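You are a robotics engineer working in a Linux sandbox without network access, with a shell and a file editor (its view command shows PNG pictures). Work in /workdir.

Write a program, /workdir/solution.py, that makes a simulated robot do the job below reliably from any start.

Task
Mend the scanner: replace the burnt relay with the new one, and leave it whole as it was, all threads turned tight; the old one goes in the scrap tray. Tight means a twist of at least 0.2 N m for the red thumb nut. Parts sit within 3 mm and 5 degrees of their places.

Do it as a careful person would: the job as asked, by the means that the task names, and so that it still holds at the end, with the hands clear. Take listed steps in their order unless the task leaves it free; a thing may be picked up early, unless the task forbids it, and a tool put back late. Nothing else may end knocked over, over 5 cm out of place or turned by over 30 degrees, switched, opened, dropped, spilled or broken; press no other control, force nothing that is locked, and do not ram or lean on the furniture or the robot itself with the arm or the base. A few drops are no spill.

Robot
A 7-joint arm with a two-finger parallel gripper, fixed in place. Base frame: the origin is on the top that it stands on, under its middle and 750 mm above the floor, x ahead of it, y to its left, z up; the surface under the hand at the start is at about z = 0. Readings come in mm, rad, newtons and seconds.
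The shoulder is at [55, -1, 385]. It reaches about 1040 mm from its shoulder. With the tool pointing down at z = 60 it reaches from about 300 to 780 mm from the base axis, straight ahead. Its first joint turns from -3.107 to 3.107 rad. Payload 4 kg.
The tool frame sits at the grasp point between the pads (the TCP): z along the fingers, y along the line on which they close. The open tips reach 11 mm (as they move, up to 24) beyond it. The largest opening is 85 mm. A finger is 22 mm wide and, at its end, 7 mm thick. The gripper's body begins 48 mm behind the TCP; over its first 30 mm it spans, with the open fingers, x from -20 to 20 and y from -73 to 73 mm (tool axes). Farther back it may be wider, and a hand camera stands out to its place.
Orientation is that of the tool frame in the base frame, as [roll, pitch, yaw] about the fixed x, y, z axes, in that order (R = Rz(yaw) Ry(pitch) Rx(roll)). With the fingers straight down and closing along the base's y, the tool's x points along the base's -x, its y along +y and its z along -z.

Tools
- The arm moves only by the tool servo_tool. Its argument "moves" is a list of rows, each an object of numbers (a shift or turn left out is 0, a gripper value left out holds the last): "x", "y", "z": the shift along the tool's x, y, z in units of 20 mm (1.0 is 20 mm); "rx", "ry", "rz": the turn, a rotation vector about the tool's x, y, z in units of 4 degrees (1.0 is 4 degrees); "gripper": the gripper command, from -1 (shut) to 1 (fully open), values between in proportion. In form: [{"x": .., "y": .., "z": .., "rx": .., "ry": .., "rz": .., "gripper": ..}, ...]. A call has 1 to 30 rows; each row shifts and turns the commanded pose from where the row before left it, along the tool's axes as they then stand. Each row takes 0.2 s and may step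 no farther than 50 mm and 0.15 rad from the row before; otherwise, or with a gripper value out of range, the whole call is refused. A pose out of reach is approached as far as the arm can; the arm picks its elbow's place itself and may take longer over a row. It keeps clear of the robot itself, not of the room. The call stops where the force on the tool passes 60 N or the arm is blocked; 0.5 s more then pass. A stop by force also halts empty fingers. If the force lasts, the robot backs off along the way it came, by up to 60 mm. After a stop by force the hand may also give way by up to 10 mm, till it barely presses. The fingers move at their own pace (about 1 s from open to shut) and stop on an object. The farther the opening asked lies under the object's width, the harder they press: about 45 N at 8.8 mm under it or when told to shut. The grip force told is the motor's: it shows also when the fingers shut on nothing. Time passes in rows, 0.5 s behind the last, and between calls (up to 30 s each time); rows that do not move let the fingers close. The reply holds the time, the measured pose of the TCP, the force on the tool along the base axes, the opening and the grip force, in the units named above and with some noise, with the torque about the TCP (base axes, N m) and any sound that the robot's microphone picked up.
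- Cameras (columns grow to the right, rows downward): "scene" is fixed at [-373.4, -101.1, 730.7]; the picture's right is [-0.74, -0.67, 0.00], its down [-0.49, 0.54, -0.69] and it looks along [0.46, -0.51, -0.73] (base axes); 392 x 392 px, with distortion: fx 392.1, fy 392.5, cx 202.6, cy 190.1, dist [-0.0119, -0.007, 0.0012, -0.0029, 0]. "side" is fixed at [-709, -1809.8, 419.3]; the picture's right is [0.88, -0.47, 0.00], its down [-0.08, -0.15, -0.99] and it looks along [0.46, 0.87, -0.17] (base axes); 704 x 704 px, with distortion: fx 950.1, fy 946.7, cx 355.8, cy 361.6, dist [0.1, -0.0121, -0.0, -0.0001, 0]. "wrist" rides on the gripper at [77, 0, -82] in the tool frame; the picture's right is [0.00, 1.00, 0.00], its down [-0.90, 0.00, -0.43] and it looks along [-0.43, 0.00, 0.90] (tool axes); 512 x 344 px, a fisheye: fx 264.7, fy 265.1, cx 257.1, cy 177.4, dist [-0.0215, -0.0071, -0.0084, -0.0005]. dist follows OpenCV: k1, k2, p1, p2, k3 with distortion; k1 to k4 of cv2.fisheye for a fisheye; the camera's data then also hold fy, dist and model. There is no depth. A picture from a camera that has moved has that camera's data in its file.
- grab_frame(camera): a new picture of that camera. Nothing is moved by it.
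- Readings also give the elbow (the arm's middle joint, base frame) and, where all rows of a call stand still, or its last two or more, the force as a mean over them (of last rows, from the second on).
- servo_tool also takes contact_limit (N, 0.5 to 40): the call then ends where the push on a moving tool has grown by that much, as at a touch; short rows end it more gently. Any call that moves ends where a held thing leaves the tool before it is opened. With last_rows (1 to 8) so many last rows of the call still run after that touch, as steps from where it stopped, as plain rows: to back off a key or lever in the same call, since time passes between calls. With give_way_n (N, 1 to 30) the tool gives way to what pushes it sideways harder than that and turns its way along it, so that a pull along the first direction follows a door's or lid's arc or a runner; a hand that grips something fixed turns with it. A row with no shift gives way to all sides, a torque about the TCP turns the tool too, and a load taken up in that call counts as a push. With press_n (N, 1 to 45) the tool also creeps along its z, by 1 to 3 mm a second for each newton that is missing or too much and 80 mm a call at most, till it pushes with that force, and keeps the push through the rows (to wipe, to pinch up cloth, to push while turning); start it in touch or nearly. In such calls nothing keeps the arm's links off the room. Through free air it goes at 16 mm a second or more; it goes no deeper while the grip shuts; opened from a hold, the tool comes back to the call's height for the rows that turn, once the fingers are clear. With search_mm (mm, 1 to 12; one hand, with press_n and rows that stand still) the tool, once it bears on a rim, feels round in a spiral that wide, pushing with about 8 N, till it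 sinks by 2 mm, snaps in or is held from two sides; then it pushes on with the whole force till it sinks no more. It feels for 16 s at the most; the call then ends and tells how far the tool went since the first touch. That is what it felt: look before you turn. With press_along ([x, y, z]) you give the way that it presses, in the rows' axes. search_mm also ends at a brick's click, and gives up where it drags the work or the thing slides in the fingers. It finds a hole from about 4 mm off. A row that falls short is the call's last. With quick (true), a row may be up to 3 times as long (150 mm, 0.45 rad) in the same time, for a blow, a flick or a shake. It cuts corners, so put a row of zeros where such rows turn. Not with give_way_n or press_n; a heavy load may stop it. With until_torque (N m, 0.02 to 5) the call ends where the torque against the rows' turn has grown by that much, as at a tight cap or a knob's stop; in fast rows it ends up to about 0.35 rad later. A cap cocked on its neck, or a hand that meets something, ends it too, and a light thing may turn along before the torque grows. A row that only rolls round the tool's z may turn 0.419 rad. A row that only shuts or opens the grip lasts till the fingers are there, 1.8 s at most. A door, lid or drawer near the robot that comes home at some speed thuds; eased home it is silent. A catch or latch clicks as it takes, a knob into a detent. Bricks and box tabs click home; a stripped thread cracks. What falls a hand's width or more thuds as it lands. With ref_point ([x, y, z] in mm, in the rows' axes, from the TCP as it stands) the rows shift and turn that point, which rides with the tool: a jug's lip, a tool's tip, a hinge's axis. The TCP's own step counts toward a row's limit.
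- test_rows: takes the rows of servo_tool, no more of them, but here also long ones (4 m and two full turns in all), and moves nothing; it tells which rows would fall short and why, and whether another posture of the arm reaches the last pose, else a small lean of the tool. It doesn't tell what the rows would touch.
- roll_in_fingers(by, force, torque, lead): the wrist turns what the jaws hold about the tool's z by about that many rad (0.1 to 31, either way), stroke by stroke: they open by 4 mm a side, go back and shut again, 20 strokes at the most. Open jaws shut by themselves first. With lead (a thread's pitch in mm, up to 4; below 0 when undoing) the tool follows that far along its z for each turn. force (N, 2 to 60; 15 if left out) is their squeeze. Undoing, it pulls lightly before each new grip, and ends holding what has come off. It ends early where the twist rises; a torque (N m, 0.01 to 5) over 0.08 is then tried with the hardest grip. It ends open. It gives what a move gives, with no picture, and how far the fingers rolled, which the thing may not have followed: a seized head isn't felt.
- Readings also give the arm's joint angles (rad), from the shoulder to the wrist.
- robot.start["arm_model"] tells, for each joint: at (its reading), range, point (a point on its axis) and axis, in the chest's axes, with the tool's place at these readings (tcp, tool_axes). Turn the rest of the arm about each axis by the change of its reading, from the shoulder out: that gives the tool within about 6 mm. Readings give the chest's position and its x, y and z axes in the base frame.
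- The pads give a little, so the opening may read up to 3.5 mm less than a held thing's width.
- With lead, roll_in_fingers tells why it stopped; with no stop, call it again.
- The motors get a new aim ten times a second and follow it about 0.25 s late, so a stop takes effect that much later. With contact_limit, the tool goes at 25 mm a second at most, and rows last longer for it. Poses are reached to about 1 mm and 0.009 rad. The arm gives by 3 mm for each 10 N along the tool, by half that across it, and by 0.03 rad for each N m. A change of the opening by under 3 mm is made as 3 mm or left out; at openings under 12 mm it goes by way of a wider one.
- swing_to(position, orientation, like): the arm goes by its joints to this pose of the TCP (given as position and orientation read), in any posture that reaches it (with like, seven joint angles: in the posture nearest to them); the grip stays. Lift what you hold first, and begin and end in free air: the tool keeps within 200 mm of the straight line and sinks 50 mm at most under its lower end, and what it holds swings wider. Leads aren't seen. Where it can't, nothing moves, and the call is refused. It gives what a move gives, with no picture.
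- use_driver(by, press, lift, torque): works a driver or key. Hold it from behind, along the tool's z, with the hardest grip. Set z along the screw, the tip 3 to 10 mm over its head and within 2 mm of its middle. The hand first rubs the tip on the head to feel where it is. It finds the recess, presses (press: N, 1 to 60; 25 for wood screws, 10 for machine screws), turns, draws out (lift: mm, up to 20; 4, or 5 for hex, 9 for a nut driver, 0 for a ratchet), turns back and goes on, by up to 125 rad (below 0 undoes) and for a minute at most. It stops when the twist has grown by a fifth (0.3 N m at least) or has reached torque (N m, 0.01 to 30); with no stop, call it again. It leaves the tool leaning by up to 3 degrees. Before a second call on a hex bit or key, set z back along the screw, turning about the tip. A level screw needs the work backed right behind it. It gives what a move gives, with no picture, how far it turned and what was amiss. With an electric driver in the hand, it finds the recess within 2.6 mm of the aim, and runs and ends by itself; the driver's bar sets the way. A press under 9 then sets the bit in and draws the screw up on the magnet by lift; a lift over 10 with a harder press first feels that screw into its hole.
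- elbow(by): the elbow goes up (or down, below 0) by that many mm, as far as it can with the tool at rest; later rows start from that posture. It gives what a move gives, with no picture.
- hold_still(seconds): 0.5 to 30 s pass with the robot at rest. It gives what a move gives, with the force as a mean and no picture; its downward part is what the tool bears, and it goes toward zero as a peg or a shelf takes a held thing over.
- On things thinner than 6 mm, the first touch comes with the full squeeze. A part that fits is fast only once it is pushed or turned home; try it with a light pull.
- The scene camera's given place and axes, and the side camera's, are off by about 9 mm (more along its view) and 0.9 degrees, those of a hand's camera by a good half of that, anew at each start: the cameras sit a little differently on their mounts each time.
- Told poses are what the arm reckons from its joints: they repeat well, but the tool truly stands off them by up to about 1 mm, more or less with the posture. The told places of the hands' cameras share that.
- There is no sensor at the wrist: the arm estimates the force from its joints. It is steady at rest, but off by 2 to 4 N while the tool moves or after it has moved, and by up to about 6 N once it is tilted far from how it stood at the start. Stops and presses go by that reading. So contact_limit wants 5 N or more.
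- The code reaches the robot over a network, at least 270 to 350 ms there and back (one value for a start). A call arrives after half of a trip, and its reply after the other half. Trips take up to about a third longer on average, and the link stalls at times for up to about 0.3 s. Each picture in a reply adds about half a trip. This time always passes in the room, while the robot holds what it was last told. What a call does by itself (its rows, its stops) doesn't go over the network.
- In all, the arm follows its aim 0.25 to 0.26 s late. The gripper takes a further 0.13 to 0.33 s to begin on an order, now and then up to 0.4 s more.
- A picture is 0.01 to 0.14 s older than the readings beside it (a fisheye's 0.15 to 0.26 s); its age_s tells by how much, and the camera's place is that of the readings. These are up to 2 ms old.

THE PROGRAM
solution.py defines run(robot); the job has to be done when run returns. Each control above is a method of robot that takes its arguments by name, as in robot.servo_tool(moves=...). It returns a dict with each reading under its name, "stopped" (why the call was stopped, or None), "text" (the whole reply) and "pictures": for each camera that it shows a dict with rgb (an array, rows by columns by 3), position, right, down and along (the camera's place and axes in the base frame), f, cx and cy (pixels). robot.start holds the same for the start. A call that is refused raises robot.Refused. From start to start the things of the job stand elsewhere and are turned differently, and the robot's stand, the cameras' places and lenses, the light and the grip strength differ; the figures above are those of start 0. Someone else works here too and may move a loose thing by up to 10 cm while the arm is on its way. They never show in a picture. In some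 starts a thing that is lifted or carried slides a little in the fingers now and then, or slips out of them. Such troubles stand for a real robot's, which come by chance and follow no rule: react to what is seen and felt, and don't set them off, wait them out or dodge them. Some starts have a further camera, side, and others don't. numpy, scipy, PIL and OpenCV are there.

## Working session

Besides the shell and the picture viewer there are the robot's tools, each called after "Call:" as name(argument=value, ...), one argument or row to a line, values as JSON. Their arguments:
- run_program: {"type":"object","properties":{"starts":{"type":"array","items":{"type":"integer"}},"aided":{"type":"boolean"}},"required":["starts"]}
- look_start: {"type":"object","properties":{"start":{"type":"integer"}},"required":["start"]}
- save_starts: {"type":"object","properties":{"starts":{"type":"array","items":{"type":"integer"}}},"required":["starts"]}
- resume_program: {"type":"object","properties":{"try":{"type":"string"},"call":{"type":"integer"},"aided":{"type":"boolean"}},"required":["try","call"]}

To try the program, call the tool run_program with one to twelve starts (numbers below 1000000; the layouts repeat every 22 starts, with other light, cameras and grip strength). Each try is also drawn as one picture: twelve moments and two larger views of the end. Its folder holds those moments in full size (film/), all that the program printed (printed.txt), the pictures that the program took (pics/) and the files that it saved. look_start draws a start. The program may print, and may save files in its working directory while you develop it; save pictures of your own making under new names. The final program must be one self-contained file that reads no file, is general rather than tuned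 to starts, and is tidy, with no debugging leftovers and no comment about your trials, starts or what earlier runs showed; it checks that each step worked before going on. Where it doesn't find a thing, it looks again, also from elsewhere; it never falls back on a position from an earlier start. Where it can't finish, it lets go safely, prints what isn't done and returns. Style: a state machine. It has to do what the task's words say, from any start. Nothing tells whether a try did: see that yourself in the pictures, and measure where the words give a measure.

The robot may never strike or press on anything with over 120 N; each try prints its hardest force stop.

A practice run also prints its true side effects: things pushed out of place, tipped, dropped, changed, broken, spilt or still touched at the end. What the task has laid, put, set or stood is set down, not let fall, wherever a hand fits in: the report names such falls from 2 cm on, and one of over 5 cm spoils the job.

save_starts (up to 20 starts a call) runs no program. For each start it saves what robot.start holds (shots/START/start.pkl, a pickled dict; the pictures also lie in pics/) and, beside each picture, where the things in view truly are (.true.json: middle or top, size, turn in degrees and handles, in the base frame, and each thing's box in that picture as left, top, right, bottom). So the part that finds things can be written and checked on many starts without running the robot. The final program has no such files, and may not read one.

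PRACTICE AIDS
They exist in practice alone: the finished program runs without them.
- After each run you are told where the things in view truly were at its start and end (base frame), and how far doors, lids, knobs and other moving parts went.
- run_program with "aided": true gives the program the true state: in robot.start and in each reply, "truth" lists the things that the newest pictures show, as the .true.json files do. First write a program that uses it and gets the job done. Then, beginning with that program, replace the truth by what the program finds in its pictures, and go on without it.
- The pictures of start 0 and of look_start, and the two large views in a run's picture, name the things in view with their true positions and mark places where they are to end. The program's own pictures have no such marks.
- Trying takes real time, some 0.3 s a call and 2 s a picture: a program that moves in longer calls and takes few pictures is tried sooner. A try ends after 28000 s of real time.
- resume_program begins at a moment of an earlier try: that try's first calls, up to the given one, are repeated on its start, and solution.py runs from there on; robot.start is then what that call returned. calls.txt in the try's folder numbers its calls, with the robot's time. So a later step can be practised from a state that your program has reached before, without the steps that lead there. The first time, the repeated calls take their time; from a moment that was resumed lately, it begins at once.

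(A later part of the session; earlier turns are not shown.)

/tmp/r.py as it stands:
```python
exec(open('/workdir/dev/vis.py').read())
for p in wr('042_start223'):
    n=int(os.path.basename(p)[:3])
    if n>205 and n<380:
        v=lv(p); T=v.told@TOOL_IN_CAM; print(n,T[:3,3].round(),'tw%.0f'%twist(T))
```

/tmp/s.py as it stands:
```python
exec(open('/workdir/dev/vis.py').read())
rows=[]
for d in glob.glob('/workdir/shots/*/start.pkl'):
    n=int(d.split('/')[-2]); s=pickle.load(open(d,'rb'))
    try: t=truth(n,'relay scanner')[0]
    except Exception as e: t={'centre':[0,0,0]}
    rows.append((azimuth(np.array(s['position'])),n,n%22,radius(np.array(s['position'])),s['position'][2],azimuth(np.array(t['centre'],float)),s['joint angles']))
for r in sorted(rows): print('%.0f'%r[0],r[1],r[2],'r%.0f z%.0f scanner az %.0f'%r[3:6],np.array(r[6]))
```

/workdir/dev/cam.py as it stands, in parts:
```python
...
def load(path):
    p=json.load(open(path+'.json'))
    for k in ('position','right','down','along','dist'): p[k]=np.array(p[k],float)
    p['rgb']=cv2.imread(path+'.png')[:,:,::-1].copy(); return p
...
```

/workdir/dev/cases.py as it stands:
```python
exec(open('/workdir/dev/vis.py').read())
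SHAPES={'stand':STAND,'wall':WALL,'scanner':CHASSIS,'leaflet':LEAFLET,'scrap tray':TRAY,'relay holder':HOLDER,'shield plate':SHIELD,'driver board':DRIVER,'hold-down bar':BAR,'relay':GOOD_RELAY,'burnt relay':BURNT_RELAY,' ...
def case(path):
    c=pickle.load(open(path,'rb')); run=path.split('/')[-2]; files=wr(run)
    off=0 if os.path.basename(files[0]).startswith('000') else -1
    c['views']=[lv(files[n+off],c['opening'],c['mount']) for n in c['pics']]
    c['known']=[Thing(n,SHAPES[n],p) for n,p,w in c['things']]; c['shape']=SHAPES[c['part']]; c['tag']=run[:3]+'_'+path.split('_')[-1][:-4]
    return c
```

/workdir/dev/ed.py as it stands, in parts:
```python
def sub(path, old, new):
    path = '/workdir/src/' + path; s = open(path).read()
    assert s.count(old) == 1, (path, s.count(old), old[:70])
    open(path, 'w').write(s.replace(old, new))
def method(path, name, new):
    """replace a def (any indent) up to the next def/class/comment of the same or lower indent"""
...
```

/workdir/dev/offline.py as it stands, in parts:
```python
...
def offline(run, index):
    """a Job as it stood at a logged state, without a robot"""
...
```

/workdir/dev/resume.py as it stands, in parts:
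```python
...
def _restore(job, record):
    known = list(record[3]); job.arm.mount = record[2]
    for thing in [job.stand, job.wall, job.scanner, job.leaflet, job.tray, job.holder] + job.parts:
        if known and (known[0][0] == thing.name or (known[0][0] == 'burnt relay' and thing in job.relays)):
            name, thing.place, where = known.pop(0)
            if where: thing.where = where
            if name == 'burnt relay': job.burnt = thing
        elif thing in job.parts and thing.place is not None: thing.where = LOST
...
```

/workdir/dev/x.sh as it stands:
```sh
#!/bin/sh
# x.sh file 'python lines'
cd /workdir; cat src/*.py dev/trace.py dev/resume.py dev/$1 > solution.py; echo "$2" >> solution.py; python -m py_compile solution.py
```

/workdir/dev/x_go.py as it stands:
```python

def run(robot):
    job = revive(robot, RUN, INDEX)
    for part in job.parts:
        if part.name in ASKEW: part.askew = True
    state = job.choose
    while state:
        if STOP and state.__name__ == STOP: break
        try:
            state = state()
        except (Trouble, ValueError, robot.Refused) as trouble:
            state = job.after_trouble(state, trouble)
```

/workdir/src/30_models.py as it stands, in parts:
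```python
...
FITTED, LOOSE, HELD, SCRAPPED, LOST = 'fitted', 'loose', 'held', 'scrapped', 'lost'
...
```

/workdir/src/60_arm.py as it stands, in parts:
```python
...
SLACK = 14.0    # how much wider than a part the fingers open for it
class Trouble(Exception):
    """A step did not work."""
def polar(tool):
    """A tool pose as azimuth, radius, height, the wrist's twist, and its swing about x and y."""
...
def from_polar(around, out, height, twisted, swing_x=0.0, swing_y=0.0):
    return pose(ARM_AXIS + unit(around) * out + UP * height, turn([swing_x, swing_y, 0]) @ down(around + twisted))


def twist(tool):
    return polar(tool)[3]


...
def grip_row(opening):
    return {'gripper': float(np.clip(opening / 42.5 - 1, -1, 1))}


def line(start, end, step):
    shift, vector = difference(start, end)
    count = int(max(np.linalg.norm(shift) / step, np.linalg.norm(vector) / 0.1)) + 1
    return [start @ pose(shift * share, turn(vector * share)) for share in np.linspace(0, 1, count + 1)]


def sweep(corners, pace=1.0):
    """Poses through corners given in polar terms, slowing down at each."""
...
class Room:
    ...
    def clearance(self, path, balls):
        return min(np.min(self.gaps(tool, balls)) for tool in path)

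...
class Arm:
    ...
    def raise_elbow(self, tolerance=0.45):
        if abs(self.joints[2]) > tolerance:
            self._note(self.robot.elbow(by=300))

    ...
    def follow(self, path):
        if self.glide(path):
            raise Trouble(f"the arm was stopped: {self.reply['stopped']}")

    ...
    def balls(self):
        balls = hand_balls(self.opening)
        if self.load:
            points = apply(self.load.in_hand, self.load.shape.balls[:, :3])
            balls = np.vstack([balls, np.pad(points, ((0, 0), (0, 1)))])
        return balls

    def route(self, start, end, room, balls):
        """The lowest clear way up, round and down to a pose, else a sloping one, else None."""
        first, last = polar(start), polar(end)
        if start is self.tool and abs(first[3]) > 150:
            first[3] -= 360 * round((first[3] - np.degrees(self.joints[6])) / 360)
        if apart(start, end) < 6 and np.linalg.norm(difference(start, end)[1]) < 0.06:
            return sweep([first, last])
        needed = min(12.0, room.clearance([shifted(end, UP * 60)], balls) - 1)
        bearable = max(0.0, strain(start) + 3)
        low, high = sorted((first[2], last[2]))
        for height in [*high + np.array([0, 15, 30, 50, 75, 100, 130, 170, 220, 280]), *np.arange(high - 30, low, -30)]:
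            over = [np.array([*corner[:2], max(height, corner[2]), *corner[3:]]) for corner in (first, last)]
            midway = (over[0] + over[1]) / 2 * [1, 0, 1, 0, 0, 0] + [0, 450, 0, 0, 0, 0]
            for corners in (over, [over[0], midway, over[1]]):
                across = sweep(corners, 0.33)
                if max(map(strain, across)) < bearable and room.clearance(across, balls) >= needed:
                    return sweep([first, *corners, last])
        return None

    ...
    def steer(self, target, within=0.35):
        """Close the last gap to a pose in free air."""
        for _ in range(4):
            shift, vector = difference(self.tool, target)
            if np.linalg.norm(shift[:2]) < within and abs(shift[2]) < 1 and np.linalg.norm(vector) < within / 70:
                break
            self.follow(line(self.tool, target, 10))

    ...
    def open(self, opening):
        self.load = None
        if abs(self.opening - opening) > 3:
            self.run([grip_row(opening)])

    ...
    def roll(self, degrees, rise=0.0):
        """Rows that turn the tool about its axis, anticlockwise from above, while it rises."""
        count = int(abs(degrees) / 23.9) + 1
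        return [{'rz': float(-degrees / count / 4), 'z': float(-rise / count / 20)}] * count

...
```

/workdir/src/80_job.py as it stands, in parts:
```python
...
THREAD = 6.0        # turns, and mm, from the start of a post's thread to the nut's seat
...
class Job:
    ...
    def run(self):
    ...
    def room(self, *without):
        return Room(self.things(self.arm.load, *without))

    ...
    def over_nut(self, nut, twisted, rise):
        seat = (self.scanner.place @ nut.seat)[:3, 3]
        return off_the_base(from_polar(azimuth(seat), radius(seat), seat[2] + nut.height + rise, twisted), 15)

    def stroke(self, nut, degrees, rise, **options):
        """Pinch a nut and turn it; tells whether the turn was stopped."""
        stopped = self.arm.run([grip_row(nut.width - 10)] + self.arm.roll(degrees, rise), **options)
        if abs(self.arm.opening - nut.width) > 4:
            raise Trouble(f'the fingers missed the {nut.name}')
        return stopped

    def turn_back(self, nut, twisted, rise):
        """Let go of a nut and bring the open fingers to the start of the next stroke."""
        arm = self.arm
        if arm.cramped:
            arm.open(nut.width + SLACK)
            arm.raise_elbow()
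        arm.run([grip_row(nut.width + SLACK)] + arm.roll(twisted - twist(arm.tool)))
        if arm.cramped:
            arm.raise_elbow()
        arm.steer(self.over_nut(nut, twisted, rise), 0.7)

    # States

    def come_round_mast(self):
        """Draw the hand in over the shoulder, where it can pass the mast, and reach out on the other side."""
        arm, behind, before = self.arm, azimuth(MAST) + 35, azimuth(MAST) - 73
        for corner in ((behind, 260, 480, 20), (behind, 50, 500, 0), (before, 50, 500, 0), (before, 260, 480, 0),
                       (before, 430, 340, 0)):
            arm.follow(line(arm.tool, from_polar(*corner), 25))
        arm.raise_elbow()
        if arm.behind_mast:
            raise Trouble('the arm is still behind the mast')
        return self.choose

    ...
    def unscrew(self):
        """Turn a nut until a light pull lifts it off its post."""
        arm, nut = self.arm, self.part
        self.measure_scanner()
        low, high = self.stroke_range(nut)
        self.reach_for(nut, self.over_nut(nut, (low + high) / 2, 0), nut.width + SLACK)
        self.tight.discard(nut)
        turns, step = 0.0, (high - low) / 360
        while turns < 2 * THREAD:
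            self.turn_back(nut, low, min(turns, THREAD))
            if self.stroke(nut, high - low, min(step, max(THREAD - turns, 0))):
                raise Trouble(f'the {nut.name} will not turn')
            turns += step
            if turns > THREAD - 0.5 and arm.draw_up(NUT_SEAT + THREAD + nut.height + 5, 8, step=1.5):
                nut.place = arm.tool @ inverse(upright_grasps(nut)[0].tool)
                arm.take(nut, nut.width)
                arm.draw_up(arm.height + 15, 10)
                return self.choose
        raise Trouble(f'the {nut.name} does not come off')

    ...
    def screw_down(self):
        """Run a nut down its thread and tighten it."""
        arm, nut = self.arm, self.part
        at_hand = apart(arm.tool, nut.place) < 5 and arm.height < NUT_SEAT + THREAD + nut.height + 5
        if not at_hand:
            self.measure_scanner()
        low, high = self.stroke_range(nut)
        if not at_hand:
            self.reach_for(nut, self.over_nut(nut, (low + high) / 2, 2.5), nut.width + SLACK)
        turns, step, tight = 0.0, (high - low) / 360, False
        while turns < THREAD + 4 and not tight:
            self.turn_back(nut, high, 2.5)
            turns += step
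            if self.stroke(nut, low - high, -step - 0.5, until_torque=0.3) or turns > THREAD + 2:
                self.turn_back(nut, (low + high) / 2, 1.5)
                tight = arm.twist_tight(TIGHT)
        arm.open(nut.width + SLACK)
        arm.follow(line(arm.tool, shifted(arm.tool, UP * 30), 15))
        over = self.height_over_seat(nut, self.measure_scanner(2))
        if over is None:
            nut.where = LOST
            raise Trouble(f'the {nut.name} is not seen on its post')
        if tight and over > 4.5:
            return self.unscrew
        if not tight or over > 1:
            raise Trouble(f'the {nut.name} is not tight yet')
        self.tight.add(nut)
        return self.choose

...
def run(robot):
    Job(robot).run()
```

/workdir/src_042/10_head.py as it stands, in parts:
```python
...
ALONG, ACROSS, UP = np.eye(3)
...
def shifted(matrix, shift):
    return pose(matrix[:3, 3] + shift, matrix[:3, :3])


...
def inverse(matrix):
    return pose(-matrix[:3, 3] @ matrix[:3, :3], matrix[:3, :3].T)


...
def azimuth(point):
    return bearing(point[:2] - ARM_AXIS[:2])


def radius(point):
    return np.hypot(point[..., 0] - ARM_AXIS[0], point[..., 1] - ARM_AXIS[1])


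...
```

```bash
cd /workdir && for r in 050_start441 050_start309; do echo $r; grep -A22 -m1 "== unscrew first" runs/$r/log.txt | grep -v "fit\|pic" | cut -c1-190; done; echo; sed -n 204,215p runs/050_start485/log.txt | cut -c1-200; grep -c "near the robot" runs/0[345]*/log.txt | grep -v ":0"; grep -B12 -A5 "no clear way" runs/050_start441/log.txt | cut -c1-200 | head -60
```

```text
050_start441
== unscrew first thumb nut
  362 look_from<scanner_views<measure_scanner [ 69.5 316.3 170.7] tw-59 ln0.4 F[-0.4, 0.8, 0.8] Tz-0.16 op42.8 g0.1 q3=0.06 q6=0.45 eg291 
    can_follow stroke_range<unscrew True
  366 reach_for<unscrew [ -8.1 274.3 171.2] tw-20 ln0.2 F[0.4, 0.6, -0.5] Tz-0.27 op42.8 g0.0 q3=-0.27 q6=0.40 eg276 
  370 feel<lower<reach_for [ -7.7 274.  124.8] tw-20 ln0.3 F[0.2, -0.1, -1.0] Tz-0.03 op42.8 g0.1 q3=-0.19 q6=0.22 eg266 
  371 steer<reach_for<unscrew [ -8.7 274.8 121.7] tw-20 ln0.5 F[0.3, -0.4, -1.4] Tz-0.06 op42.8 g0.0 q3=-0.16 q6=0.21 eg259 
  372 steer<reach_for<unscrew [ -8.6 273.2 120.4] tw-20 ln0.2 F[0.5, 0.3, -0.7] Tz0.02 op42.8 g0.1 q3=-0.17 q6=0.20 eg263 
  373 steer<reach_for<unscrew [ -7.8 274.3 121.6] tw-20 ln0.2 F[0.9, 0.6, -0.9] Tz-0.14 op42.8 g0.0 q3=-0.17 q6=0.21 eg261 
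  374 steer<reach_for<unscrew [ -8.8 273.  120.4] tw-20 ln0.2 F[0.6, 0.6, -0.6] Tz-0.04 op42.8 g0.1 q3=-0.16 q6=0.20 eg259 
  377 turn_back<unscrew [ -9.3 273.4 120.9] tw-130 ln0.3 F[-1.0, 0.9, -0.1] Tz-0.15 op39.6 g0.0 q3=-0.11 q6=0.18 eg254 
  378 steer<turn_back<unscrew [ -8.1 274.4 120.6] tw-130 ln0.4 F[-1.0, 0.8, -0.3] Tz0.0 op39.6 g0.0 q3=-0.13 q6=0.19 eg259 
  382 stroke<unscrew [ -7.3 274.  121.1] tw91 ln0.1 F[3.6, -2.3, -3.2] Tz-0.12 op26.0 g34.9 q3=-1.29 q6=1.06 eg306 
  388 turn_back<unscrew [ -7.7 274.2 121.7] tw-130 ln0.4 F[0.2, -0.1, 0.3] Tz-0.12 op40.4 g0.0 q3=-0.10 q6=0.19 eg256 
  390 steer<turn_back<unscrew [ -9.3 273.8 121.8] tw-130 ln0.1 F[0.1, 0.7, -1.0] Tz-0.09 op40.4 g0.1 q3=-0.12 q6=0.20 eg255 
  391 steer<turn_back<unscrew [ -7.6 273.8 121.7] tw-130 ln0.1 F[0.0, 0.6, -0.8] Tz-0.25 op40.4 g0.0 q3=-0.12 q6=0.19 eg257 
  392 steer<turn_back<unscrew [ -8.7 273.6 121.7] tw-130 ln0.2 F[0.1, 0.4, -0.3] Tz-0.08 op40.4 g0.1 q3=-0.13 q6=0.20 eg258 
  396 stroke<unscrew [ -7.1 274.  122.3] tw90 ln0.4 F[1.8, -3.6, -1.2] Tz-0.05 op25.2 g32.9 q3=-1.10 q6=0.83 eg281 
  401 turn_back<unscrew [ -8.3 274.6 122.4] tw-131 ln0.2 F[0.2, 0.0, -0.4] Tz-0.11 op40.0 g0.0 q3=-0.11 q6=0.20 eg256 
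  402 steer<turn_back<unscrew [ -8.7 273.  122.5] tw-130 ln0.4 F[0.2, 0.4, -0.4] Tz-0.18 op40.0 g0.1 q3=-0.11 q6=0.21 eg255 
050_start309
== unscrew first thumb nut
  472 look_from<scanner_views<measure_scanner [ 69.  316.6 170.5] tw-60 ln0.2 F[0.5, 0.9, -0.7] Tz0.08 op42.8 g0.1 q3=-0.17 q6=0.45 eg325 
    can_follow stroke_range<unscrew True
  476 reach_for<unscrew [ -8.4 273.6 171. ] tw-20 ln0.2 F[2.0, -2.3, 0.8] Tz-0.05 op42.8 g0.0 q3=-0.41 q6=0.42 eg288 
  480 feel<lower<reach_for [ -8.1 273.6 125.2] tw-20 ln0.5 F[0.7, -0.9, 2.5] Tz0.21 op42.8 g0.0 q3=-0.24 q6=0.23 eg273 
  480 steer<reach_for<unscrew [ -8.8 273.9 121.2] tw-20 ln0.0 F[0.8, 0.0, 1.2] Tz0.22 op42.8 g0.1 q3=-0.20 q6=0.21 eg266 
  483 turn_back<unscrew [ -9.  273.9 121.2] tw-130 ln0.4 F[2.7, -0.8, -0.2] Tz0.05 op39.5 g0.0 q3=-0.10 q6=0.18 eg254 
  488 stroke<unscrew [ -6.8 274.1 121.5] tw91 ln0.6 F[5.3, -3.9, 0.0] Tz0.17 op26.0 g34.8 q3=-1.01 q6=0.73 eg282 
  494 turn_back<unscrew [ -9.1 274.  122.1] tw-131 ln0.3 F[0.1, -0.2, -1.1] Tz0.06 op40.5 g0.0 q3=-0.11 q6=0.19 eg255 
  495 steer<turn_back<unscrew [ -7.7 273.8 121.2] tw-130 ln0.3 F[0.5, -1.0, -0.7] Tz0.01 op40.5 g0.0 q3=-0.13 q6=0.19 eg260 
  499 stroke<unscrew [ -7.8 274.1 122.1] tw90 ln0.2 F[-0.9, -2.0, -0.2] Tz0.16 op25.3 g32.6 q3=-1.06 q6=0.78 eg276 
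  504 turn_back<unscrew [ -7.7 273.8 122.6] tw-130 ln0.0 F[1.2, 0.3, -0.6] Tz-0.08 op40.1 g0.1 q3=-0.10 q6=0.20 eg256 
  508 stroke<unscrew [ -8.2 273.8 123.1] tw90 ln0.2 F[0.4, -0.5, -0.6] Tz0.0 op24.9 g39.2 q3=-1.20 q6=0.93 eg296 
  513 turn_back<unscrew [ -8.  273.5 123.5] tw-130 ln0.1 F[-1.0, -0.3, -0.1] Tz-0.06 op39.5 g0.1 q3=-0.11 q6=0.20 eg257 
  518 stroke<unscrew [ -7.5 274.  124.2] tw90 ln0.1 F[-0.6, -2.5, 2.3] Tz-0.08 op25.6 g34.3 q3=-1.21 q6=0.94 eg298 
  522 turn_back<unscrew [ -7.8 274.3 124.4] tw-130 ln0.3 F[-0.6, -1.3, -0.1] Tz-0.05 op40.5 g0.0 q3=-0.12 q6=0.21 eg258 
  523 steer<turn_back<unscrew [ -8.8 273.4 123.5] tw-130 ln0.2 F[0.5, -0.4, -0.5] Tz0.07 op40.5 g0.0 q3=-0.12 q6=0.19 eg257 
  528 stroke<unscrew [ -7.  274.  124.1] tw91 ln0.2 F[4.0, -0.9, 0.1] Tz0.08 op26.0 g34.0 q3=-1.15 q6=0.87 eg290 
  533 turn_back<unscrew [ -8.5 273.4 124.1] tw-131 ln0.6 F[1.0, -0.9, 0.7] Tz-0.12 op39.5 g0.1 q3=-0.10 q6=0.18 eg255 

  426 steer<turn_back<unscrew [ -8.5 273.6 121.4] tw-90 ln0.4 F[0.3, 0.2, -0.4] Tz0.1 op40.0 g0.2 q3=-0.08 q6=0.20 eg251 
  430 stroke<unscrew [ -7.6 273.6 121.8] tw51 ln0.6 F[0.6, -2.5, 0.1] Tz0.08 op26.4 g36.5 q3=-0.86 q6=0.60 eg300 
  433 turn_back<unscrew [ -7.9 273.4 121.9] tw-81 ln0.3 F[-0.3, 1.4, 1.0] Tz0.33 op40.5 g0.0 q3=-0.10 q6=0.20 eg256 stopped in row 7: the arm was blocked (arm near the robot's body); the commanded pos
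  434 steer<turn_back<unscrew [ -7.9 273.4 121.7] tw-84 ln0.4 F[-0.2, 0.8, 0.7] Tz0.1 op40.5 g0.1 q3=-0.09 q6=0.20 eg254 stopped in row 2: the arm was blocked (arm near the robot's body); the commande
!! unscrew: the arm was stopped: stopped in row 2: the arm was blocked (arm near the robot's body); the commanded pose is now the measured one
  437 feel<draw_up<back_off [ -7.7 274.2 150.3] tw-84 ln0.2 F[-0.7, 1.2, -0.3] Tz0.13 op40.5 g0.1 q3=-0.28 q6=0.33 eg277 
== unscrew first thumb nut
  439 look_from<scanner_views<measure_scanner [ 69.  316.2 169. ] tw-60 ln0.4 F[-0.6, -0.2, -0.4] Tz0.19 op40.5 g0.1 q3=-0.41 q6=0.48 eg351 
    pic 39 look_from<scanner_views<measure_scanner op40.5
    fit shape measure_scanner<unscrew q0.83 d[ 0.   -0.17  0.    0.    0.    0.01] at [ 69.27 316.03   0.     0.     0.    28.81]
    can_follow stroke_range<unscrew True
  443 reach_for<unscrew [ -8.  273.3 170.7] tw-20 ln0.3 F[-0.1, 0.7, -0.3] Tz0.17 op40.5 g0.0 q3=-0.65 q6=0.49 eg312 
runs/050_start485/log.txt:18
  460 steer<turn_back<unscrew [ -9.1 273.8 125.1] tw-130 ln0.1 F[-0.2, 1.7, -0.3] Tz-0.06 op40.0 g0.0 q3=-0.14 q6=0.21 eg258 
  465 stroke<unscrew [ -6.8 274.  125.8] tw90 ln0.5 F[3.6, -0.7, -0.2] Tz-0.18 op26.4 g36.7 q3=-1.13 q6=0.85 eg284 
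  470 turn_back<unscrew [ -8.9 274.6 125.9] tw-131 ln0.0 F[-1.4, 1.4, -0.2] Tz-0.1 op40.0 g0.0 q3=-0.14 q6=0.21 eg259 
  471 steer<turn_back<unscrew [ -8.3 274.1 126.1] tw-130 ln0.1 F[-1.3, 1.4, -0.2] Tz-0.09 op40.0 g0.0 q3=-0.14 q6=0.21 eg259 
  476 stroke<unscrew [ -7.1 274.  126.8] tw91 ln0.4 F[2.4, 1.9, -1.1] Tz-0.13 op26.8 g37.1 q3=-1.14 q6=0.85 eg285 
  481 turn_back<unscrew [ -8.3 273.8 127.3] tw-131 ln0.1 F[-0.6, 0.5, -0.9] Tz-0.19 op40.4 g0.0 q3=-0.17 q6=0.23 eg263 
  482 steer<turn_back<unscrew [ -8.2 273.6 125.8] tw-130 ln0.1 F[-0.4, 0.8, -1.2] Tz-0.14 op40.4 g0.0 q3=-0.17 q6=0.22 eg263 
  486 stroke<unscrew [ -7.9 273.5 128. ] tw90 ln0.3 F[-0.4, 2.2, 0.0] Tz-0.2 op26.8 g39.0 q3=-1.30 q6=1.04 eg306 
  488 feel<draw_up<unscrew [ -8.  273.4 131. ] tw91 ln0.1 F[0.0, 1.1, -1.8] Tz-0.24 op26.8 g38.9 q3=-1.31 q6=1.04 eg308 
  489 take<unscrew [ -8.  273.5 131.2] tw91 ln0.1 F[-0.5, 0.8, -1.4] Tz-0.23 op26.8 g39.0 q3=-1.31 q6=1.04 eg308 
  490 feel<draw_up<unscrew [ -8.7 273.3 146.3] tw90 ln0.1 F[-0.8, -0.2, -1.3] Tz-0.22 op26.8 g39.0 q3=-1.35 q6=1.06 eg309 
== park first thumb nut
!! park: no clear way
  496 feel<draw_up<back_off [ -8.1 273.5 166.4] tw90 ln0.0 F[-0.4, 0.2, -1.5] Tz-0.37 op26.8 g38.8 q3=-1.41 q6=1.07 eg312 
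== park first thumb nut
!! park: no clear way
  501 feel<draw_up<back_off [ -8.7 272.9 186.7] tw90 ln0.0 F[0.2, 1.2, -0.9] Tz-0.13 op26.8 g38.7 q3=-1.47 q6=1.10 eg313 
== park first thumb nut
!! park: no clear way
  507 feel<draw_up<back_off [ -8.6 273.6 206.5] tw90 ln0.1 F[-1.1, 0.2, 0.0] Tz-0.23 op26.8 g38.4 q3=-1.53 q6=1.14 eg317 
== park first thumb nut
  515 set_down<leave_on_bench<park [200.3 263.  207.1] tw-92 ln0.1 F[-1.6, 1.1, 0.2] Tz-0.26 op26.8 g38.3 q3=-0.64 q6=0.61 eg384 
  517 set_down<leave_on_bench<park [200.1 263.4  72. ] tw-92 ln0.1 F[-0.4, 0.8, -1.0] Tz-0.03 op26.8 g38.8 q3=-0.06 q6=0.07 eg340 
    pic 31 measure_in_hand<set_down<leave_on_bench op26.8
```

View /workdir/runs/050_start485/film.png

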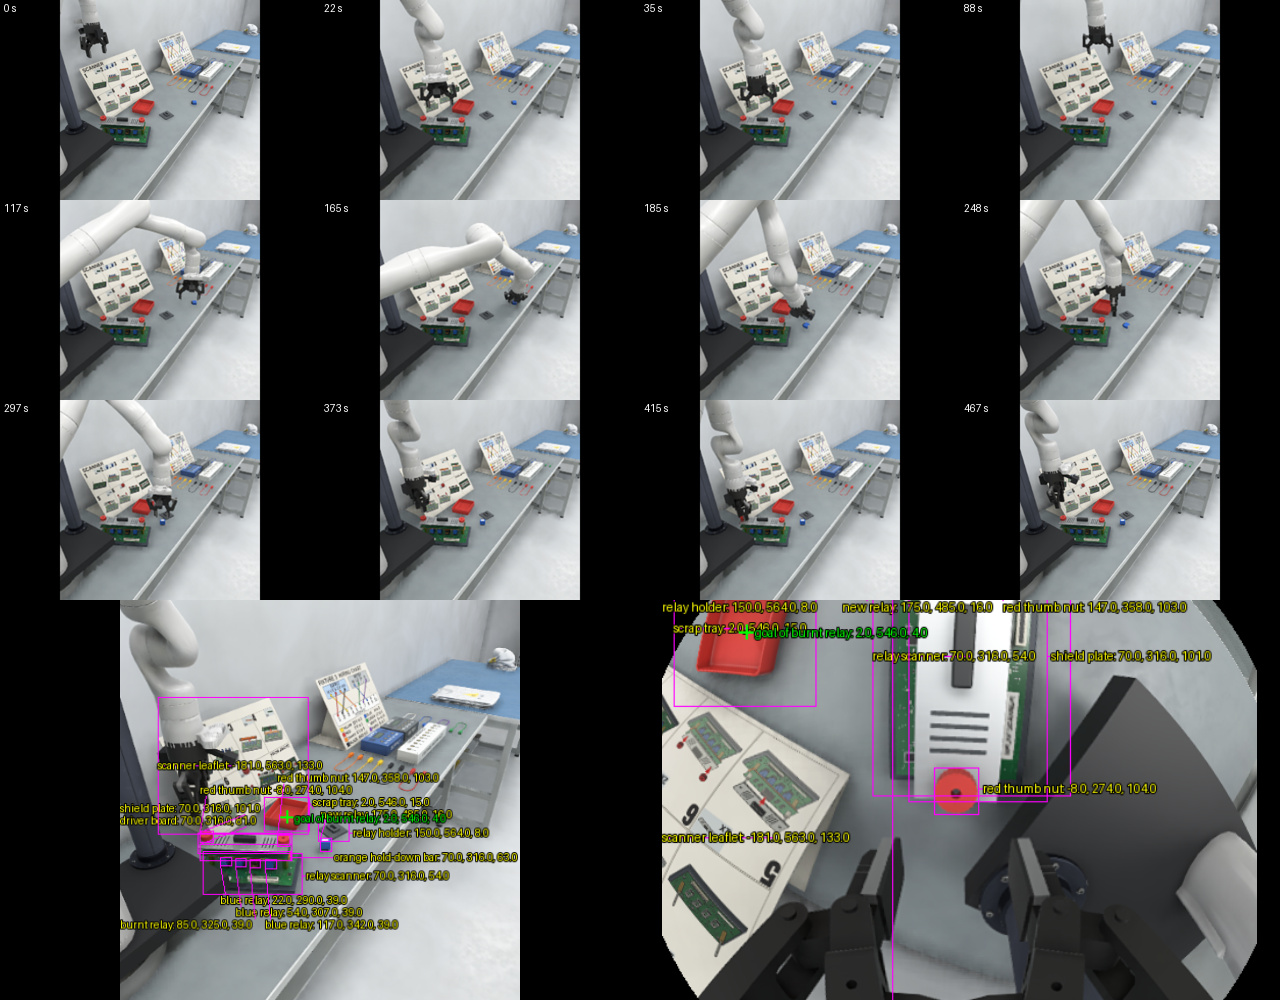

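```bash
cd /workdir && cat dev/resume.py dev/offline.py; grep -n "^== " runs/050_start485/log.txt | head -12; grep -B14 -A3 "no longer where" runs/050_start309/log.txt | grep -v "^    pic" | cut -c1-170 | head -56; python3 -c "print([n for n in range(10000,10880) if n%22==1])"
```

```text
# ================= development: revive a Job from an earlier try
import glob as _glob, json as _json
from PIL import Image as _Image
def _load_view(path, opening, mount):
    p = _json.load(open(path[:-4] + '.json')); p['rgb'] = np.array(_Image.open(path).convert('RGB'))
    d = _pickle.load(open('/workdir/shots/0/start.pkl', 'rb')); w = d['pictures']['wrist']
    tic = inverse(pose(w['position'], np.array([w[k] for k in ('right', 'down', 'along')]).T)) @ pose(d['position'], Rotation.from_euler('xyz', d['orientation']).as_matrix())
    return View(p, View(p).told @ tic, opening, mount)
def _restore(job, record):
    known = list(record[3]); job.arm.mount = record[2]
    for thing in [job.stand, job.wall, job.scanner, job.leaflet, job.tray, job.holder] + job.parts:
        if known and (known[0][0] == thing.name or (known[0][0] == 'burnt relay' and thing in job.relays)):
            name, thing.place, where = known.pop(0)
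            if where: thing.where = where
            if name == 'burnt relay': job.burnt = thing
        elif thing in job.parts and thing.place is not None: thing.where = LOST
def revive(robot, run, index):
    job = Job(robot); records = _pickle.load(open(f'/workdir/runs/{run}/states.pkl', 'rb'))
    _restore(job, records[0])
    views = [_load_view(p, 85, job.arm.mount) for p in sorted(_glob.glob(f'/workdir/runs/{run}/pics/*wrist.png'))[1:7]]
    job.bench = Bench(views, job.leaflet.place, front_edge(views[:2], job.leaflet.place, job.things(job.stand, job.wall)), job.things())
    for record in records[:index + 1]: _restore(job, record)
    job.arm.backdrop = Room([job.leaflet, job.wall])
    if job.burnt:
        job.burnt.name, job.new.seat = 'burnt relay', job.burnt.seat
        for relay in job.relays: relay.shape = BURNT_RELAY if relay is job.burnt else GOOD_RELAY
    for part in job.parts:
        part.askew = part.where == LOST
        if part.where == HELD: part.in_hand = inverse(job.arm.tool) @ part.place; job.arm.load, job.arm.pinch, job.part = part, job.arm.opening, part
    job.tight = {nut for nut in job.nuts if nut.where == FITTED}
    return job
def _snapshot(job, tag, views):
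    _pickle.dump(dict(mount=job.arm.mount, pics=[v.number for v in views], opening=job.arm.opening, part=job.part.name, last=job.part.place,
                      things=[(t.name, t.place, getattr(t, 'where', None)) for t in job.things(job.part)]), open(f'case_{tag}.pkl', 'wb'))
exec(open('/workdir/dev/cases.py').read())
import time
def offline(run, index):
    """a Job as it stood at a logged state, without a robot"""
    n=int(run.split('start')[1])
    class R:
        start=pickle.load(open(f'/workdir/shots/{n if os.path.exists(f"/workdir/shots/{n}") else n%22}/start.pkl','rb')); Refused=KeyError
    g=dict(globals()); g['_pickle']=pickle; exec(open('/workdir/dev/resume.py').read(),g)
    job=g['revive'](R,run,index); job.arm.can_follow=lambda *a: True
    return job
2:== find_scanner None
34:== set_right new relay
70:== lay_down new relay
80:== unwind new relay
85:== set_right new relay
109:== lay_down new relay
118:== set_right new relay
130:== unscrew first thumb nut
144:== unscrew first thumb nut
159:== unscrew first thumb nut
174:== unscrew first thumb nut
189:== unscrew first thumb nut
  118 look_from<look_closely<find [242.4 644.8 105.4] tw-135 ln0.1 F[0.5, -0.5, -0.1] Tz0.12 op85.1 g0.0 q3=0.66 q6=1.21 eg213 
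  121 raise_elbow<look_from<look_closely [243.2 644.3 105.5] tw-135 ln0.3 F[-0.8, -0.8, 1.0] Tz0.1 op85.1 g0.1 q3=0.10 q6=1.11 eg282 out of reach, approached as far as th
    locate GOOD_RELAY spot<look_closely<find q0.86 at [212.85 751.17   9.46 -34.01  89.78  -4.74]
    can_follow plan_move<set_right True
  158 reach_for<pick_up<set_right [228.8 730.5 105.2] tw68 ln22.9 F[-0.1, -0.6, -0.7] Tz0.02 op85.1 g0.1 q3=-0.34 q6=1.00 eg254 
  162 reach_for<pick_up<set_right [222.5 757.5  77.1] tw132 ln29.8 F[0.0, -0.7, 1.3] Tz0.25 op85.1 g0.1 q3=-0.39 q6=0.99 eg213 
  164 open<reach_for<pick_up [222.6 757.5  77.6] tw132 ln29.7 F[0.1, -1.0, 1.2] Tz0.2 op41.6 g0.0 q3=-0.39 q6=0.99 eg214 
    fit GOOD_RELAY make_sure_of<reach_for<pick_up q0.72 d[ 0.01 -0.2   2.92 -0.01 -0.    0.  ] at [215.5  752.42   7.96 -34.01  89.78  -4.72]
  167 feel<lower<reach_for [223.8 757.   31.3] tw131 ln30.2 F[2.0, -0.7, 0.1] Tz0.52 op41.6 g0.1 q3=-0.38 q6=0.94 eg206 
  168 steer<reach_for<pick_up [223.4 757.5  28.7] tw132 ln30.2 F[0.9, -1.4, 0.8] Tz0.33 op41.6 g0.1 q3=-0.38 q6=0.95 eg205 
    fit GOOD_RELAY make_sure_of<reach_for<pick_up q0.32 d[ 0.    0.01  0.41  0.56  0.   -0.  ] at [213.2  751.38   7.96 -34.01  89.78  -5.3 ]
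!! set_right: the new relay is no longer where it was
  170 feel<draw_up<back_off [223.5 757.1  48.3] tw131 ln30.2 F[-0.3, -0.6, 0.0] Tz-0.14 op41.6 g0.1 q3=-0.39 q6=0.96 eg206 
== set_right new relay
  174 look_from<look_closely<find [167.5 662.2 107.4] tw135 ln0.3 F[0.9, 0.6, 1.0] Tz-0.05 op41.6 g0.1 q3=-0.70 q6=1.23 eg291 
--
  283 look_from<look_closely<find [192.4 455.1 106.4] tw135 ln0.0 F[-2.0, -2.4, 1.0] Tz0.04 op42.8 g0.2 q3=-0.48 q6=0.68 eg353 
  284 raise_elbow<look_from<look_closely [192.2 455.2 106.2] tw135 ln0.1 F[-0.6, -1.4, 1.7] Tz0.1 op42.8 g0.1 q3=-0.21 q6=0.60 eg325 out of reach, approached as far as th
    locate GOOD_RELAY spot<look_closely<find q0.86 at [235.13 466.77   9.24 -19.13  89.5   24.82]
    can_follow plan_move<set_right True
  322 reach_for<pick_up<set_right [255.2 486.3  83.8] tw-24 ln38.3 F[-0.1, -2.5, 0.1] Tz-0.15 op42.8 g0.1 q3=0.33 q6=1.83 eg294 
  323 reach_for<pick_up<set_right [255.2 486.9  77.2] tw-24 ln38.2 F[-0.4, -1.4, 0.9] Tz0.05 op42.8 g0.0 q3=0.33 q6=1.83 eg290 
    fit GOOD_RELAY make_sure_of<reach_for<pick_up q0.94 d[-0.02 -0.2  -1.99 -0.15 -0.    0.  ] at [233.84 465.25   7.93 -19.13  89.5   24.97]
  327 feel<lower<reach_for [254.2 484.8  31.1] tw-24 ln37.9 F[-0.3, 0.1, 2.6] Tz0.03 op42.8 g0.2 q3=0.37 q6=1.78 eg267 
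  328 steer<reach_for<pick_up [254.6 486.3  27.7] tw-24 ln37.8 F[-1.5, -1.2, 2.0] Tz-0.03 op42.8 g0.1 q3=0.36 q6=1.78 eg268 
    fit GOOD_RELAY make_sure_of<reach_for<pick_up q0.67 d[-0.04  0.14 -4.89  0.29  0.   -0.  ] at [231.51 463.48   7.93 -19.13  89.5   24.52]
!! set_right: the new relay is no longer where it was
  330 feel<draw_up<back_off [254.4 486.1  48.1] tw-24 ln37.8 F[-1.0, -0.8, 0.2] Tz-0.18 op42.8 g0.1 q3=0.36 q6=1.79 eg270 
== set_right new relay
  336 look_from<look_closely<find [272.7 424.9 106. ] tw-135 ln0.2 F[0.5, 0.2, 1.0] Tz0.01 op42.8 g0.0 q3=0.87 q6=0.89 eg255 
--
  850 feel<lower<set_down [  0.5 546.6  40.6] tw-0 ln0.2 F[1.0, -2.5, 2.7] Tz0.18 op27.9 g39.7 q3=-0.01 q6=0.64 eg214 stopped in row 11: TOUCH row's line, as far along as
    fit TRAY make_sure_of<scrap q0.52 d[-0.89  0.2   0.    0.    0.    0.1 ] at [  1.18 547.05   0.     0.     0.   -74.63]
  853 open<let_go<scrap [  0.5 546.6  40.5] tw-0 ln0.2 F[1.1, -2.2, 2.0] Tz0.19 op42.8 g0.1 q3=-0.01 q6=0.64 eg214 
  854 scrap [  0.1 546.9  86.1] tw-0 ln0.3 F[-0.9, -0.5, -1.1] Tz-0.11 op42.8 g0.1 q3=-0.01 q6=0.72 eg249 
== fetch new relay
  858 look_from<look_closely<fetch [174.  477.2 120.8] tw-50 ln0.2 F[0.4, 1.4, 0.0] Tz-0.01 op42.8 g0.1 q3=0.25 q6=0.68 eg290 
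  862 look_from<look_closely<fetch [173.5 477.9 121. ] tw50 ln0.2 F[1.0, -1.0, 0.6] Tz0.05 op42.8 g0.1 q3=-0.21 q6=0.67 eg308 
    locate GOOD_RELAY spot<look_closely<fetch q0.77 at [173.39 477.91   0.08  -0.42   0.08  15.73]
  870 reach_for<pick_up<fetch [173.8 478.   85.8] tw-61 ln0.5 F[0.3, -1.1, 1.4] Tz0.08 op42.8 g0.0 q3=0.28 q6=0.62 eg262 
    fit GOOD_RELAY make_sure_of<reach_for<pick_up q0.00 d[0. 0. 0. 0. 0. 0.] at [173.39 477.91   0.08  -0.42   0.08  15.73]
!! fetch: the new relay is no longer where it was
  872 feel<draw_up<back_off [173.3 478.2 106.3] tw-61 ln0.4 F[0.0, -0.8, -0.7] Tz-0.11 op42.8 g0.0 q3=0.29 q6=0.66 eg277 
== fetch new relay
  875 look_from<look_closely<fetch [173.8 478.  120.9] tw-50 ln0.4 F[-0.2, -0.3, -0.2] Tz0.13 op42.8 g0.0 q3=0.26 q6=0.69 eg289 
[10011, 10033, 10055, 10077, 10099, 10121, 10143, 10165, 10187, 10209, 10231, 10253, 10275, 10297, 10319, 10341, 10363, 10385, 10407, 10429, 10451, 10473, 10495, 10517, 10539, 10561, 10583, 10605, 10627, 10649, 10671, 10693, 10715, 10737, 10759, 10781, 10803, 10825, 10847, 10869]
```

```bash
cd /workdir && python3 - <<'E'
exec(open('dev/ed.py').read())
sub('80_job.py', "            arm.follow(line(arm.tool, from_polar(*corner), 25))\n", "            arm.follow(sweep([polar(arm.tool), np.array([*corner, 0, 0])], 0.6))\n")
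method('80_job.py', 'turn_back', '''
    def turn_back(self, nut, twisted, rise):
        """Let go of a nut and turn the open fingers to a twist, or as far as the arm allows; gives the twist."""
        arm, degrees = self.arm, twisted - twist(self.arm.tool)
        if arm.cramped:
            arm.open(nut.width + SLACK)
            arm.raise_elbow()
        if arm.run([grip_row(nut.width + SLACK)] + arm.roll(degrees)):
            twisted = twist(arm.tool) - np.copysign(30, degrees)
        if arm.cramped:
            arm.raise_elbow()
        arm.steer(self.over_nut(nut, twisted, rise), 0.7)
        return twisted
''')
sub('80_job.py', '''        turns, step = 0.0, (high - low) / 360
        while turns < 2 * THREAD:
            self.turn_back(nut, low, min(turns, THREAD))
            if self.stroke(nut, high - low, min(step, max(THREAD - turns, 0))):
                raise Trouble(f'the {nut.name} will not turn')
''', '''        turns = 0.0
        while turns < 2 * THREAD:
            step = (high - self.turn_back(nut, low, min(turns, THREAD))) / 360
            if step < 0.05 or self.stroke(nut, 360 * step, min(step, max(THREAD - turns, 0))):
                raise Trouble(f'the {nut.name} will not turn')
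''')
sub('80_job.py', '''        turns, step, tight = 0.0, (high - low) / 360, False
        while turns < THREAD + 4 and not tight:
            self.turn_back(nut, high, 2.5)
            turns += step
            if self.stroke(nut, low - high, -step - 0.5, until_torque=0.3) or turns > THREAD + 2:
''', '''        turns, tight = 0.0, False
        while turns < THREAD + 4 and not tight:
            step = (self.turn_back(nut, high, 2.5) - low) / 360
            turns += max(step, 0.1)
            if self.stroke(nut, -360 * step, -step - 0.5, until_torque=0.3) or turns > THREAD + 2:
''')
sub('60_arm.py', "needed = min(12.0, room.clearance([shifted(end, UP * 60)], balls) - 1)", "needed = min(12.0, room.clearance([shifted(start, UP * 60), shifted(end, UP * 60)], balls) - 1)")
E
cat > /tmp/p.py <<'E'
exec(open('/workdir/dev/offline.py').read())
recs=pickle.load(open('/workdir/runs/050_start441/states.pkl','rb'))
i=[k for k,r in enumerate(recs) if r[1]=='park'][0]
job=offline('050_start441',i); nut=job.nuts[0]
start=from_polar(azimuth(np.array([-8.7,273.3])),radius(np.array([-8.7,273.3])),146,90); job.arm.load=nut; nut.in_hand=inverse(start)@nut.place; job.arm.opening=26.8
end=from_polar(azimuth(np.array([200,263.])),radius(np.array([200,263.])),72,-92); room=job.room(); balls=job.arm.balls()
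for h in (146,206,300):
    a,b=polar(start),polar(end); a[2]=b[2]=h
    print(h,np.round([room.clearance([t],balls) for t in sweep([a,b],0.33)][:22]))
    m=(a+b)/2*[1,0,1,0,0,0]+[0,450,0,0,0,0]
    print('  mid',np.round([room.clearance([t],balls) for t in sweep([a,m,b],0.33)][:22]))
print(job.arm.route(start,end,room,balls) is not None)
E
python3 /tmp/p.py; grep -n "grab_frame" runs/050_start485/calls.txt | sed -n 28,31p
```

```text
90:90 293.6 s grab_frame
93:93 299.4 s grab_frame
95:95 334.3 s grab_frame
98:98 338.0 s grab_frameTraceback (most recent call last):
  File "/tmp/p.py", line 4, in <module>
    job=offline('050_start441',i); nut=job.nuts[0]
  File "<string>", line 9, in offline
  File "<string>", line 23, in revive
  File "/workdir/src/50_find.py", line 107, in front_edge
    frame = leaflet @ flat(0, 0, angle)
            ~~~~~~~~^~~~~~~~~~~~~~~~~~~
ValueError: matmul: Input operand 0 does not have enough dimensions (has 0, gufunc core with signature (n?,k),(k,m?)->(n?,m?) requires 1)
```

Call:
save_starts(
  starts=[10011,10033,10055,10077,10099,10121,10143,10165,10187,10209,10231,10253,10275,10297,10319,10341,10363,10385,10407,10429],
)

```text
shots/10011: start.pkl, pics/000_scene.true.json, pics/000_wrist.true.json, pics/000_side.true.json
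shots/10033: start.pkl, pics/000_scene.true.json, pics/000_wrist.true.json, pics/000_side.true.json
shots/10055: start.pkl, pics/000_scene.true.json, pics/000_wrist.true.json, pics/000_side.true.json
shots/10077: start.pkl, pics/000_scene.true.json, pics/000_wrist.true.json, pics/000_side.true.json
shots/10099: start.pkl, pics/000_scene.true.json, pics/000_wrist.true.json, pics/000_side.true.json
shots/10121: start.pkl, pics/000_scene.true.json, pics/000_wrist.true.json, pics/000_side.true.json
shots/10143: start.pkl, pics/000_scene.true.json, pics/000_wrist.true.json, pics/000_side.true.json
shots/10165: start.pkl, pics/000_scene.true.json, pics/000_wrist.true.json, pics/000_side.true.json
shots/10187: start.pkl, pics/000_scene.true.json, pics/000_wrist.true.json, pics/000_side.true.json
shots/10209: start.pkl, pics/000_scene.true.json, pics/000_wrist.true.json, pics/000_side.true.json
shots/10231: start.pkl, pics/000_scene.true.json, pics/000_wrist.true.json, pics/000_side.true.json
shots/10253: start.pkl, pics/000_scene.true.json, pics/000_wrist.true.json, pics/000_side.true.json
shots/10275: start.pkl, pics/000_scene.true.json, pics/000_wrist.true.json, pics/000_side.true.json
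shots/10297: start.pkl, pics/000_scene.true.json, pics/000_wrist.true.json, pics/000_side.true.json
shots/10319: start.pkl, pics/000_scene.true.json, pics/000_wrist.true.json, pics/000_side.true.json
shots/10341: start.pkl, pics/000_scene.true.json, pics/000_wrist.true.json, pics/000_side.true.json
shots/10363: start.pkl, pics/000_scene.true.json, pics/000_wrist.true.json, pics/000_side.true.json
shots/10385: start.pkl, pics/000_scene.true.json, pics/000_wrist.true.json, pics/000_side.true.json
shots/10407: start.pkl, pics/000_scene.true.json, pics/000_wrist.true.json, pics/000_side.true.json
shots/10429: start.pkl, pics/000_scene.true.json, pics/000_wrist.true.json, pics/000_side.true.json
```

```bash
cd /workdir && python3 - <<'E'
s=open('dev/resume.py').read()
s=s.replace("    _restore(job, records[0])\n","    first = next(k for k, r in enumerate(records) if any(t[0] == 'leaflet' for t in r[3])); _restore(job, records[first])\n").replace("records[:index + 1]","records[first:index + 1]")
open('dev/resume.py','w').write(s)
E
python3 /tmp/p.py; python3 /tmp/s.py | tail -14
```

```text
146 [12. 13. 13. 13. 13. 13. 13. 13. 13. 13. 13. 15. 15. 14. 12. 12. 12. 12. 12. 12. 12. 11.]
  mid [12. 13. 13. 13. 13. 13. 14. 15. 15. 15. 17. 17. 16. 17. 19. 15. 18. 21. 24. 25. 25. 25.]
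206 [12. 13. 15. 18. 22. 25. 28. 30. 30. 31. 32. 33. 34. 36. 37. 38. 40. 41. 43. 44. 46. 48.]
  mid [12. 15. 19. 26. 33. 40. 45. 49. 53. 57. 62. 66. 70. 70. 70. 70. 70. 70. 70. 70. 70. 70.]
300 [12. 13. 15. 18. 22. 25. 28. 30. 30. 31. 32. 33. 34. 36. 37. 38. 40. 41. 43. 44. 46. 48.]
  mid [ 12.  15.  19.  26.  33.  40.  45.  49.  53.  57.  62.  66.  71.  75.  80.  85.  90.  95. 100. 106. 111. 116.]
True
103 10055 1 r469 z334 scanner az 88 [ 1.7   0.45 -0.12  1.52  0.06  1.17  1.3 ]
103 10209 1 r469 z388 scanner az 88 [ 1.72  0.4  -0.1   1.41  0.04  1.33  1.32]
109 1 1 r476 z337 scanner az 88 [ 1.65  0.49 -0.4   1.49  0.2   1.21  1.06]
112 434 16 r461 z312 scanner az 76 [ 1.63  0.5  -0.49  1.58  0.25  1.12  0.96]
113 10077 1 r480 z321 scanner az 88 [ 1.7   0.51 -0.42  1.5   0.22  1.17  0.99]
113 346 16 r481 z293 scanner az 76 [ 1.72  0.55 -0.4   1.55  0.23  1.09  0.97]
115 324 16 r481 z319 scanner az 76 [ 1.66  0.54 -0.54  1.5   0.29  1.18  0.89]
116 38 16 r443 z389 scanner az 76 [ 1.59  0.41 -0.65  1.48  0.25  1.33  0.89]
118 10275 1 r485 z314 scanner az 88 [ 1.7   0.56 -0.58  1.49  0.32  1.18  0.81]
119 485 1 r508 z329 scanner az 88 [ 1.75  0.6  -0.57  1.38  0.33  1.26  0.8 ]
123 309 1 r405 z387 scanner az 88 [ 1.34  0.53 -1.25  1.6   0.51  1.38  0.49]
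124 10385 1 r406 z377 scanner az 88 [ 1.37  0.53 -1.23  1.62  0.51  1.36  0.47]
127 221 1 r410 z317 scanner az 88 [ 2.47  0.34  0.34  1.77 -0.12  1.06  1.05]
129 441 1 r412 z397 scanner az 88 [ 2.5   0.26  0.33  1.59 -0.09  1.3   0.98]
```

```bash
cd /workdir && grep -n "^== " runs/050_start223/log.txt | cat -n | sed -n 1,24p | cut -c1-70; grep "let_go" runs/050_start223/log.txt | cut -c1-90; sed -i 's/n>205 and n<380/n<215/' /tmp/r.py && python3 /tmp/r.py | awk '{printf "%s; ", $0}'; sed -n 230,239p runs/042_start223/calls.txt
```

```text
     1	2:== find_scanner None
     2	34:== set_right new relay
     3	56:== lay_down new relay
     4	65:== set_right new relay
     5	91:== lay_down new relay
     6	101:== set_right new relay
     7	113:== unscrew first thumb nut
     8	151:== park first thumb nut
     9	159:== unscrew second thumb nut
    10	207:== park second thumb nut
    11	215:== lift_off shield plate
    12	230:== park shield plate
    13	238:== lift_off driver board
    14	250:== park driver board
    15	258:== unwind driver board
    16	263:== lift_off hold-down bar
    17	275:== park hold-down bar
    18	283:== tell_burnt None
    19	290:== lift_off burnt relay
    20	302:== scrap burnt relay
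    21	314:== fetch new relay
    22	329:== mount new relay
    23	363:== fetch hold-down bar
    24	380:== mount hold-down bar
  145 open<let_go<leave_on_bench [ 514.3 -216.2   27.9] tw-80 ln11.9 F[1.0, -0.7, 1.6] Tz0
  241 open<let_go<leave_on_bench [ 545.5 -157.8   28.4] tw-58 ln44.8 F[-0.2, -0.6, 2.1] Tz
  411 open<let_go<leave_on_bench [493.4 -91.8  26.1] tw-4 ln0.1 F[0.5, -0.2, 2.2] Tz0.32 o
  546 open<let_go<leave_on_bench [ 500.1 -172.    25.3] tw36 ln1.2 F[-0.5, -0.1, 2.2] Tz0.
  574 open<let_go<leave_on_bench [ 403.1 -260.5   29. ] tw37 ln0.9 F[0.5, 0.2, 1.2] Tz0.08
  600 open<let_go<leave_on_bench [ 179.8 -251.4   28.3] tw34 ln0.5 F[-0.4, 0.2, 0.6] Tz-0.
  634 open<let_go<leave_on_bench [395.  -19.3  25.7] tw3 ln0.2 F[0.3, 0.6, 1.7] Tz0.07 op3
  681 open<let_go<scrap [608.2 -68.6  40.5] tw0 ln0.1 F[-0.4, -0.5, 2.1] Tz0.16 op42.7 g0.
  729 open<let_go<mount [ 356.3 -139.3   59.5] tw35 ln0.1 F[0.3, 0.1, 3.0] Tz0.21 op43.9 g
  781 open<let_go<mount [ 337.5 -142.1   80. ] tw36 ln0.2 F[-0.5, -0.1, 1.3] Tz0.07 op36.7
  846 open<let_go<mount [ 338.3 -141.4   98.8] tw36 ln1.3 F[0.8, -0.9, 1.7] Tz-0.05 op36.7
  897 open<let_go<mount [ 337.9 -141.7  120.1] tw36 ln0.2 F[-0.9, 0.7, 0.8] Tz-0.1 op27.1 
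  953 open<let_go<mount [ 252.4 -156.9  126.9] tw-12 ln0.4 F[-0.4, 0.7, 1.4] Tz0.03 op41.5
  1127 open<let_go<mount [ 425.8 -128.2  126.2] tw-2 ln0.2 F[-0.6, -0.9, 2.5] Tz-0.06 op40
0 [ 440. -293.  368.] tw-143; 4 [ 564. -243.  335.] tw-0; 6 [ 357. -144.  335.] tw0; 9 [ 342. -141.  180.] tw-135; 13 [ 342. -140.  180.] tw-45; 17 [ 342. -141.  180.] tw45; 21 [ 343. -141.  180.] tw135; 24 [ 610. -212.  105.] tw135; 26 [ 683. -248.  106.] tw45; 29 [ 646. -324.  106.] tw-45; 33 [ 574. -290.  106.] tw-135; 38 [ 629. -281.   81.] tw-155; 42 [ 629. -272.   31.] tw-155; 48 [ 515. -215.   72.] tw-81; 55 [ 460. -232.  106.] tw-135; 57 [ 537. -269.  106.] tw-45; 61 [ 572. -192.  106.] tw45; 65 [ 496. -156.  106.] tw135; 74 [ 518. -205.   77.] tw-81; 77 [ 518. -205.   27.] tw-81; 85 [ 544. -157.   74.] tw-58; 91 [ 488. -168.  122.] tw-135; 93 [ 569. -192.  121.] tw-45; 96 [ 592. -111.  122.] tw45; 100 [511. -87. 121.] tw135; 103 [ 338. -142.  171.] tw36; 107 [ 425. -128.  171.] tw0; 154 [491. -93.  71.] tw-4; 160 [ 338. -143.  170.] tw36; 163 [ 251. -156.  172.] tw0; 204 [ 499. -172.   71.] tw36; 209 [ 338. -143.  171.] tw37; 212 [ 338. -142.  170.] tw36; 230 605.1 s servo_tool
231 605.5 s grab_frame
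232 608.5 s servo_tool
233 609.5 s servo_tool
234 610.5 s servo_tool
235 612.7 s servo_tool
236 614.8 s servo_tool
237 616.7 s servo_tool
238 619.7 s servo_tool
239 624.4 s servo_tool
```

```bash
cd /workdir && sed -i "s/    state = job.choose\n//" dev/x_go.py && python3 - <<'E'
s=open('/workdir/dev/x_go.py').read()
if 'GONE' not in s:
    s=s.replace("        if part.name in ASKEW: part.askew = True\n","        if part.name in ASKEW: part.askew = True\n        if part.name in GONE: part.where = LOST\n")
open('/workdir/dev/x_go.py','w').write(s)
E
dev/x.sh x_go.py "RUN='050_start223'; INDEX=18; ASKEW=(); GONE=('burnt relay',); STOP='fetch'"
```

```text
(no output)
```

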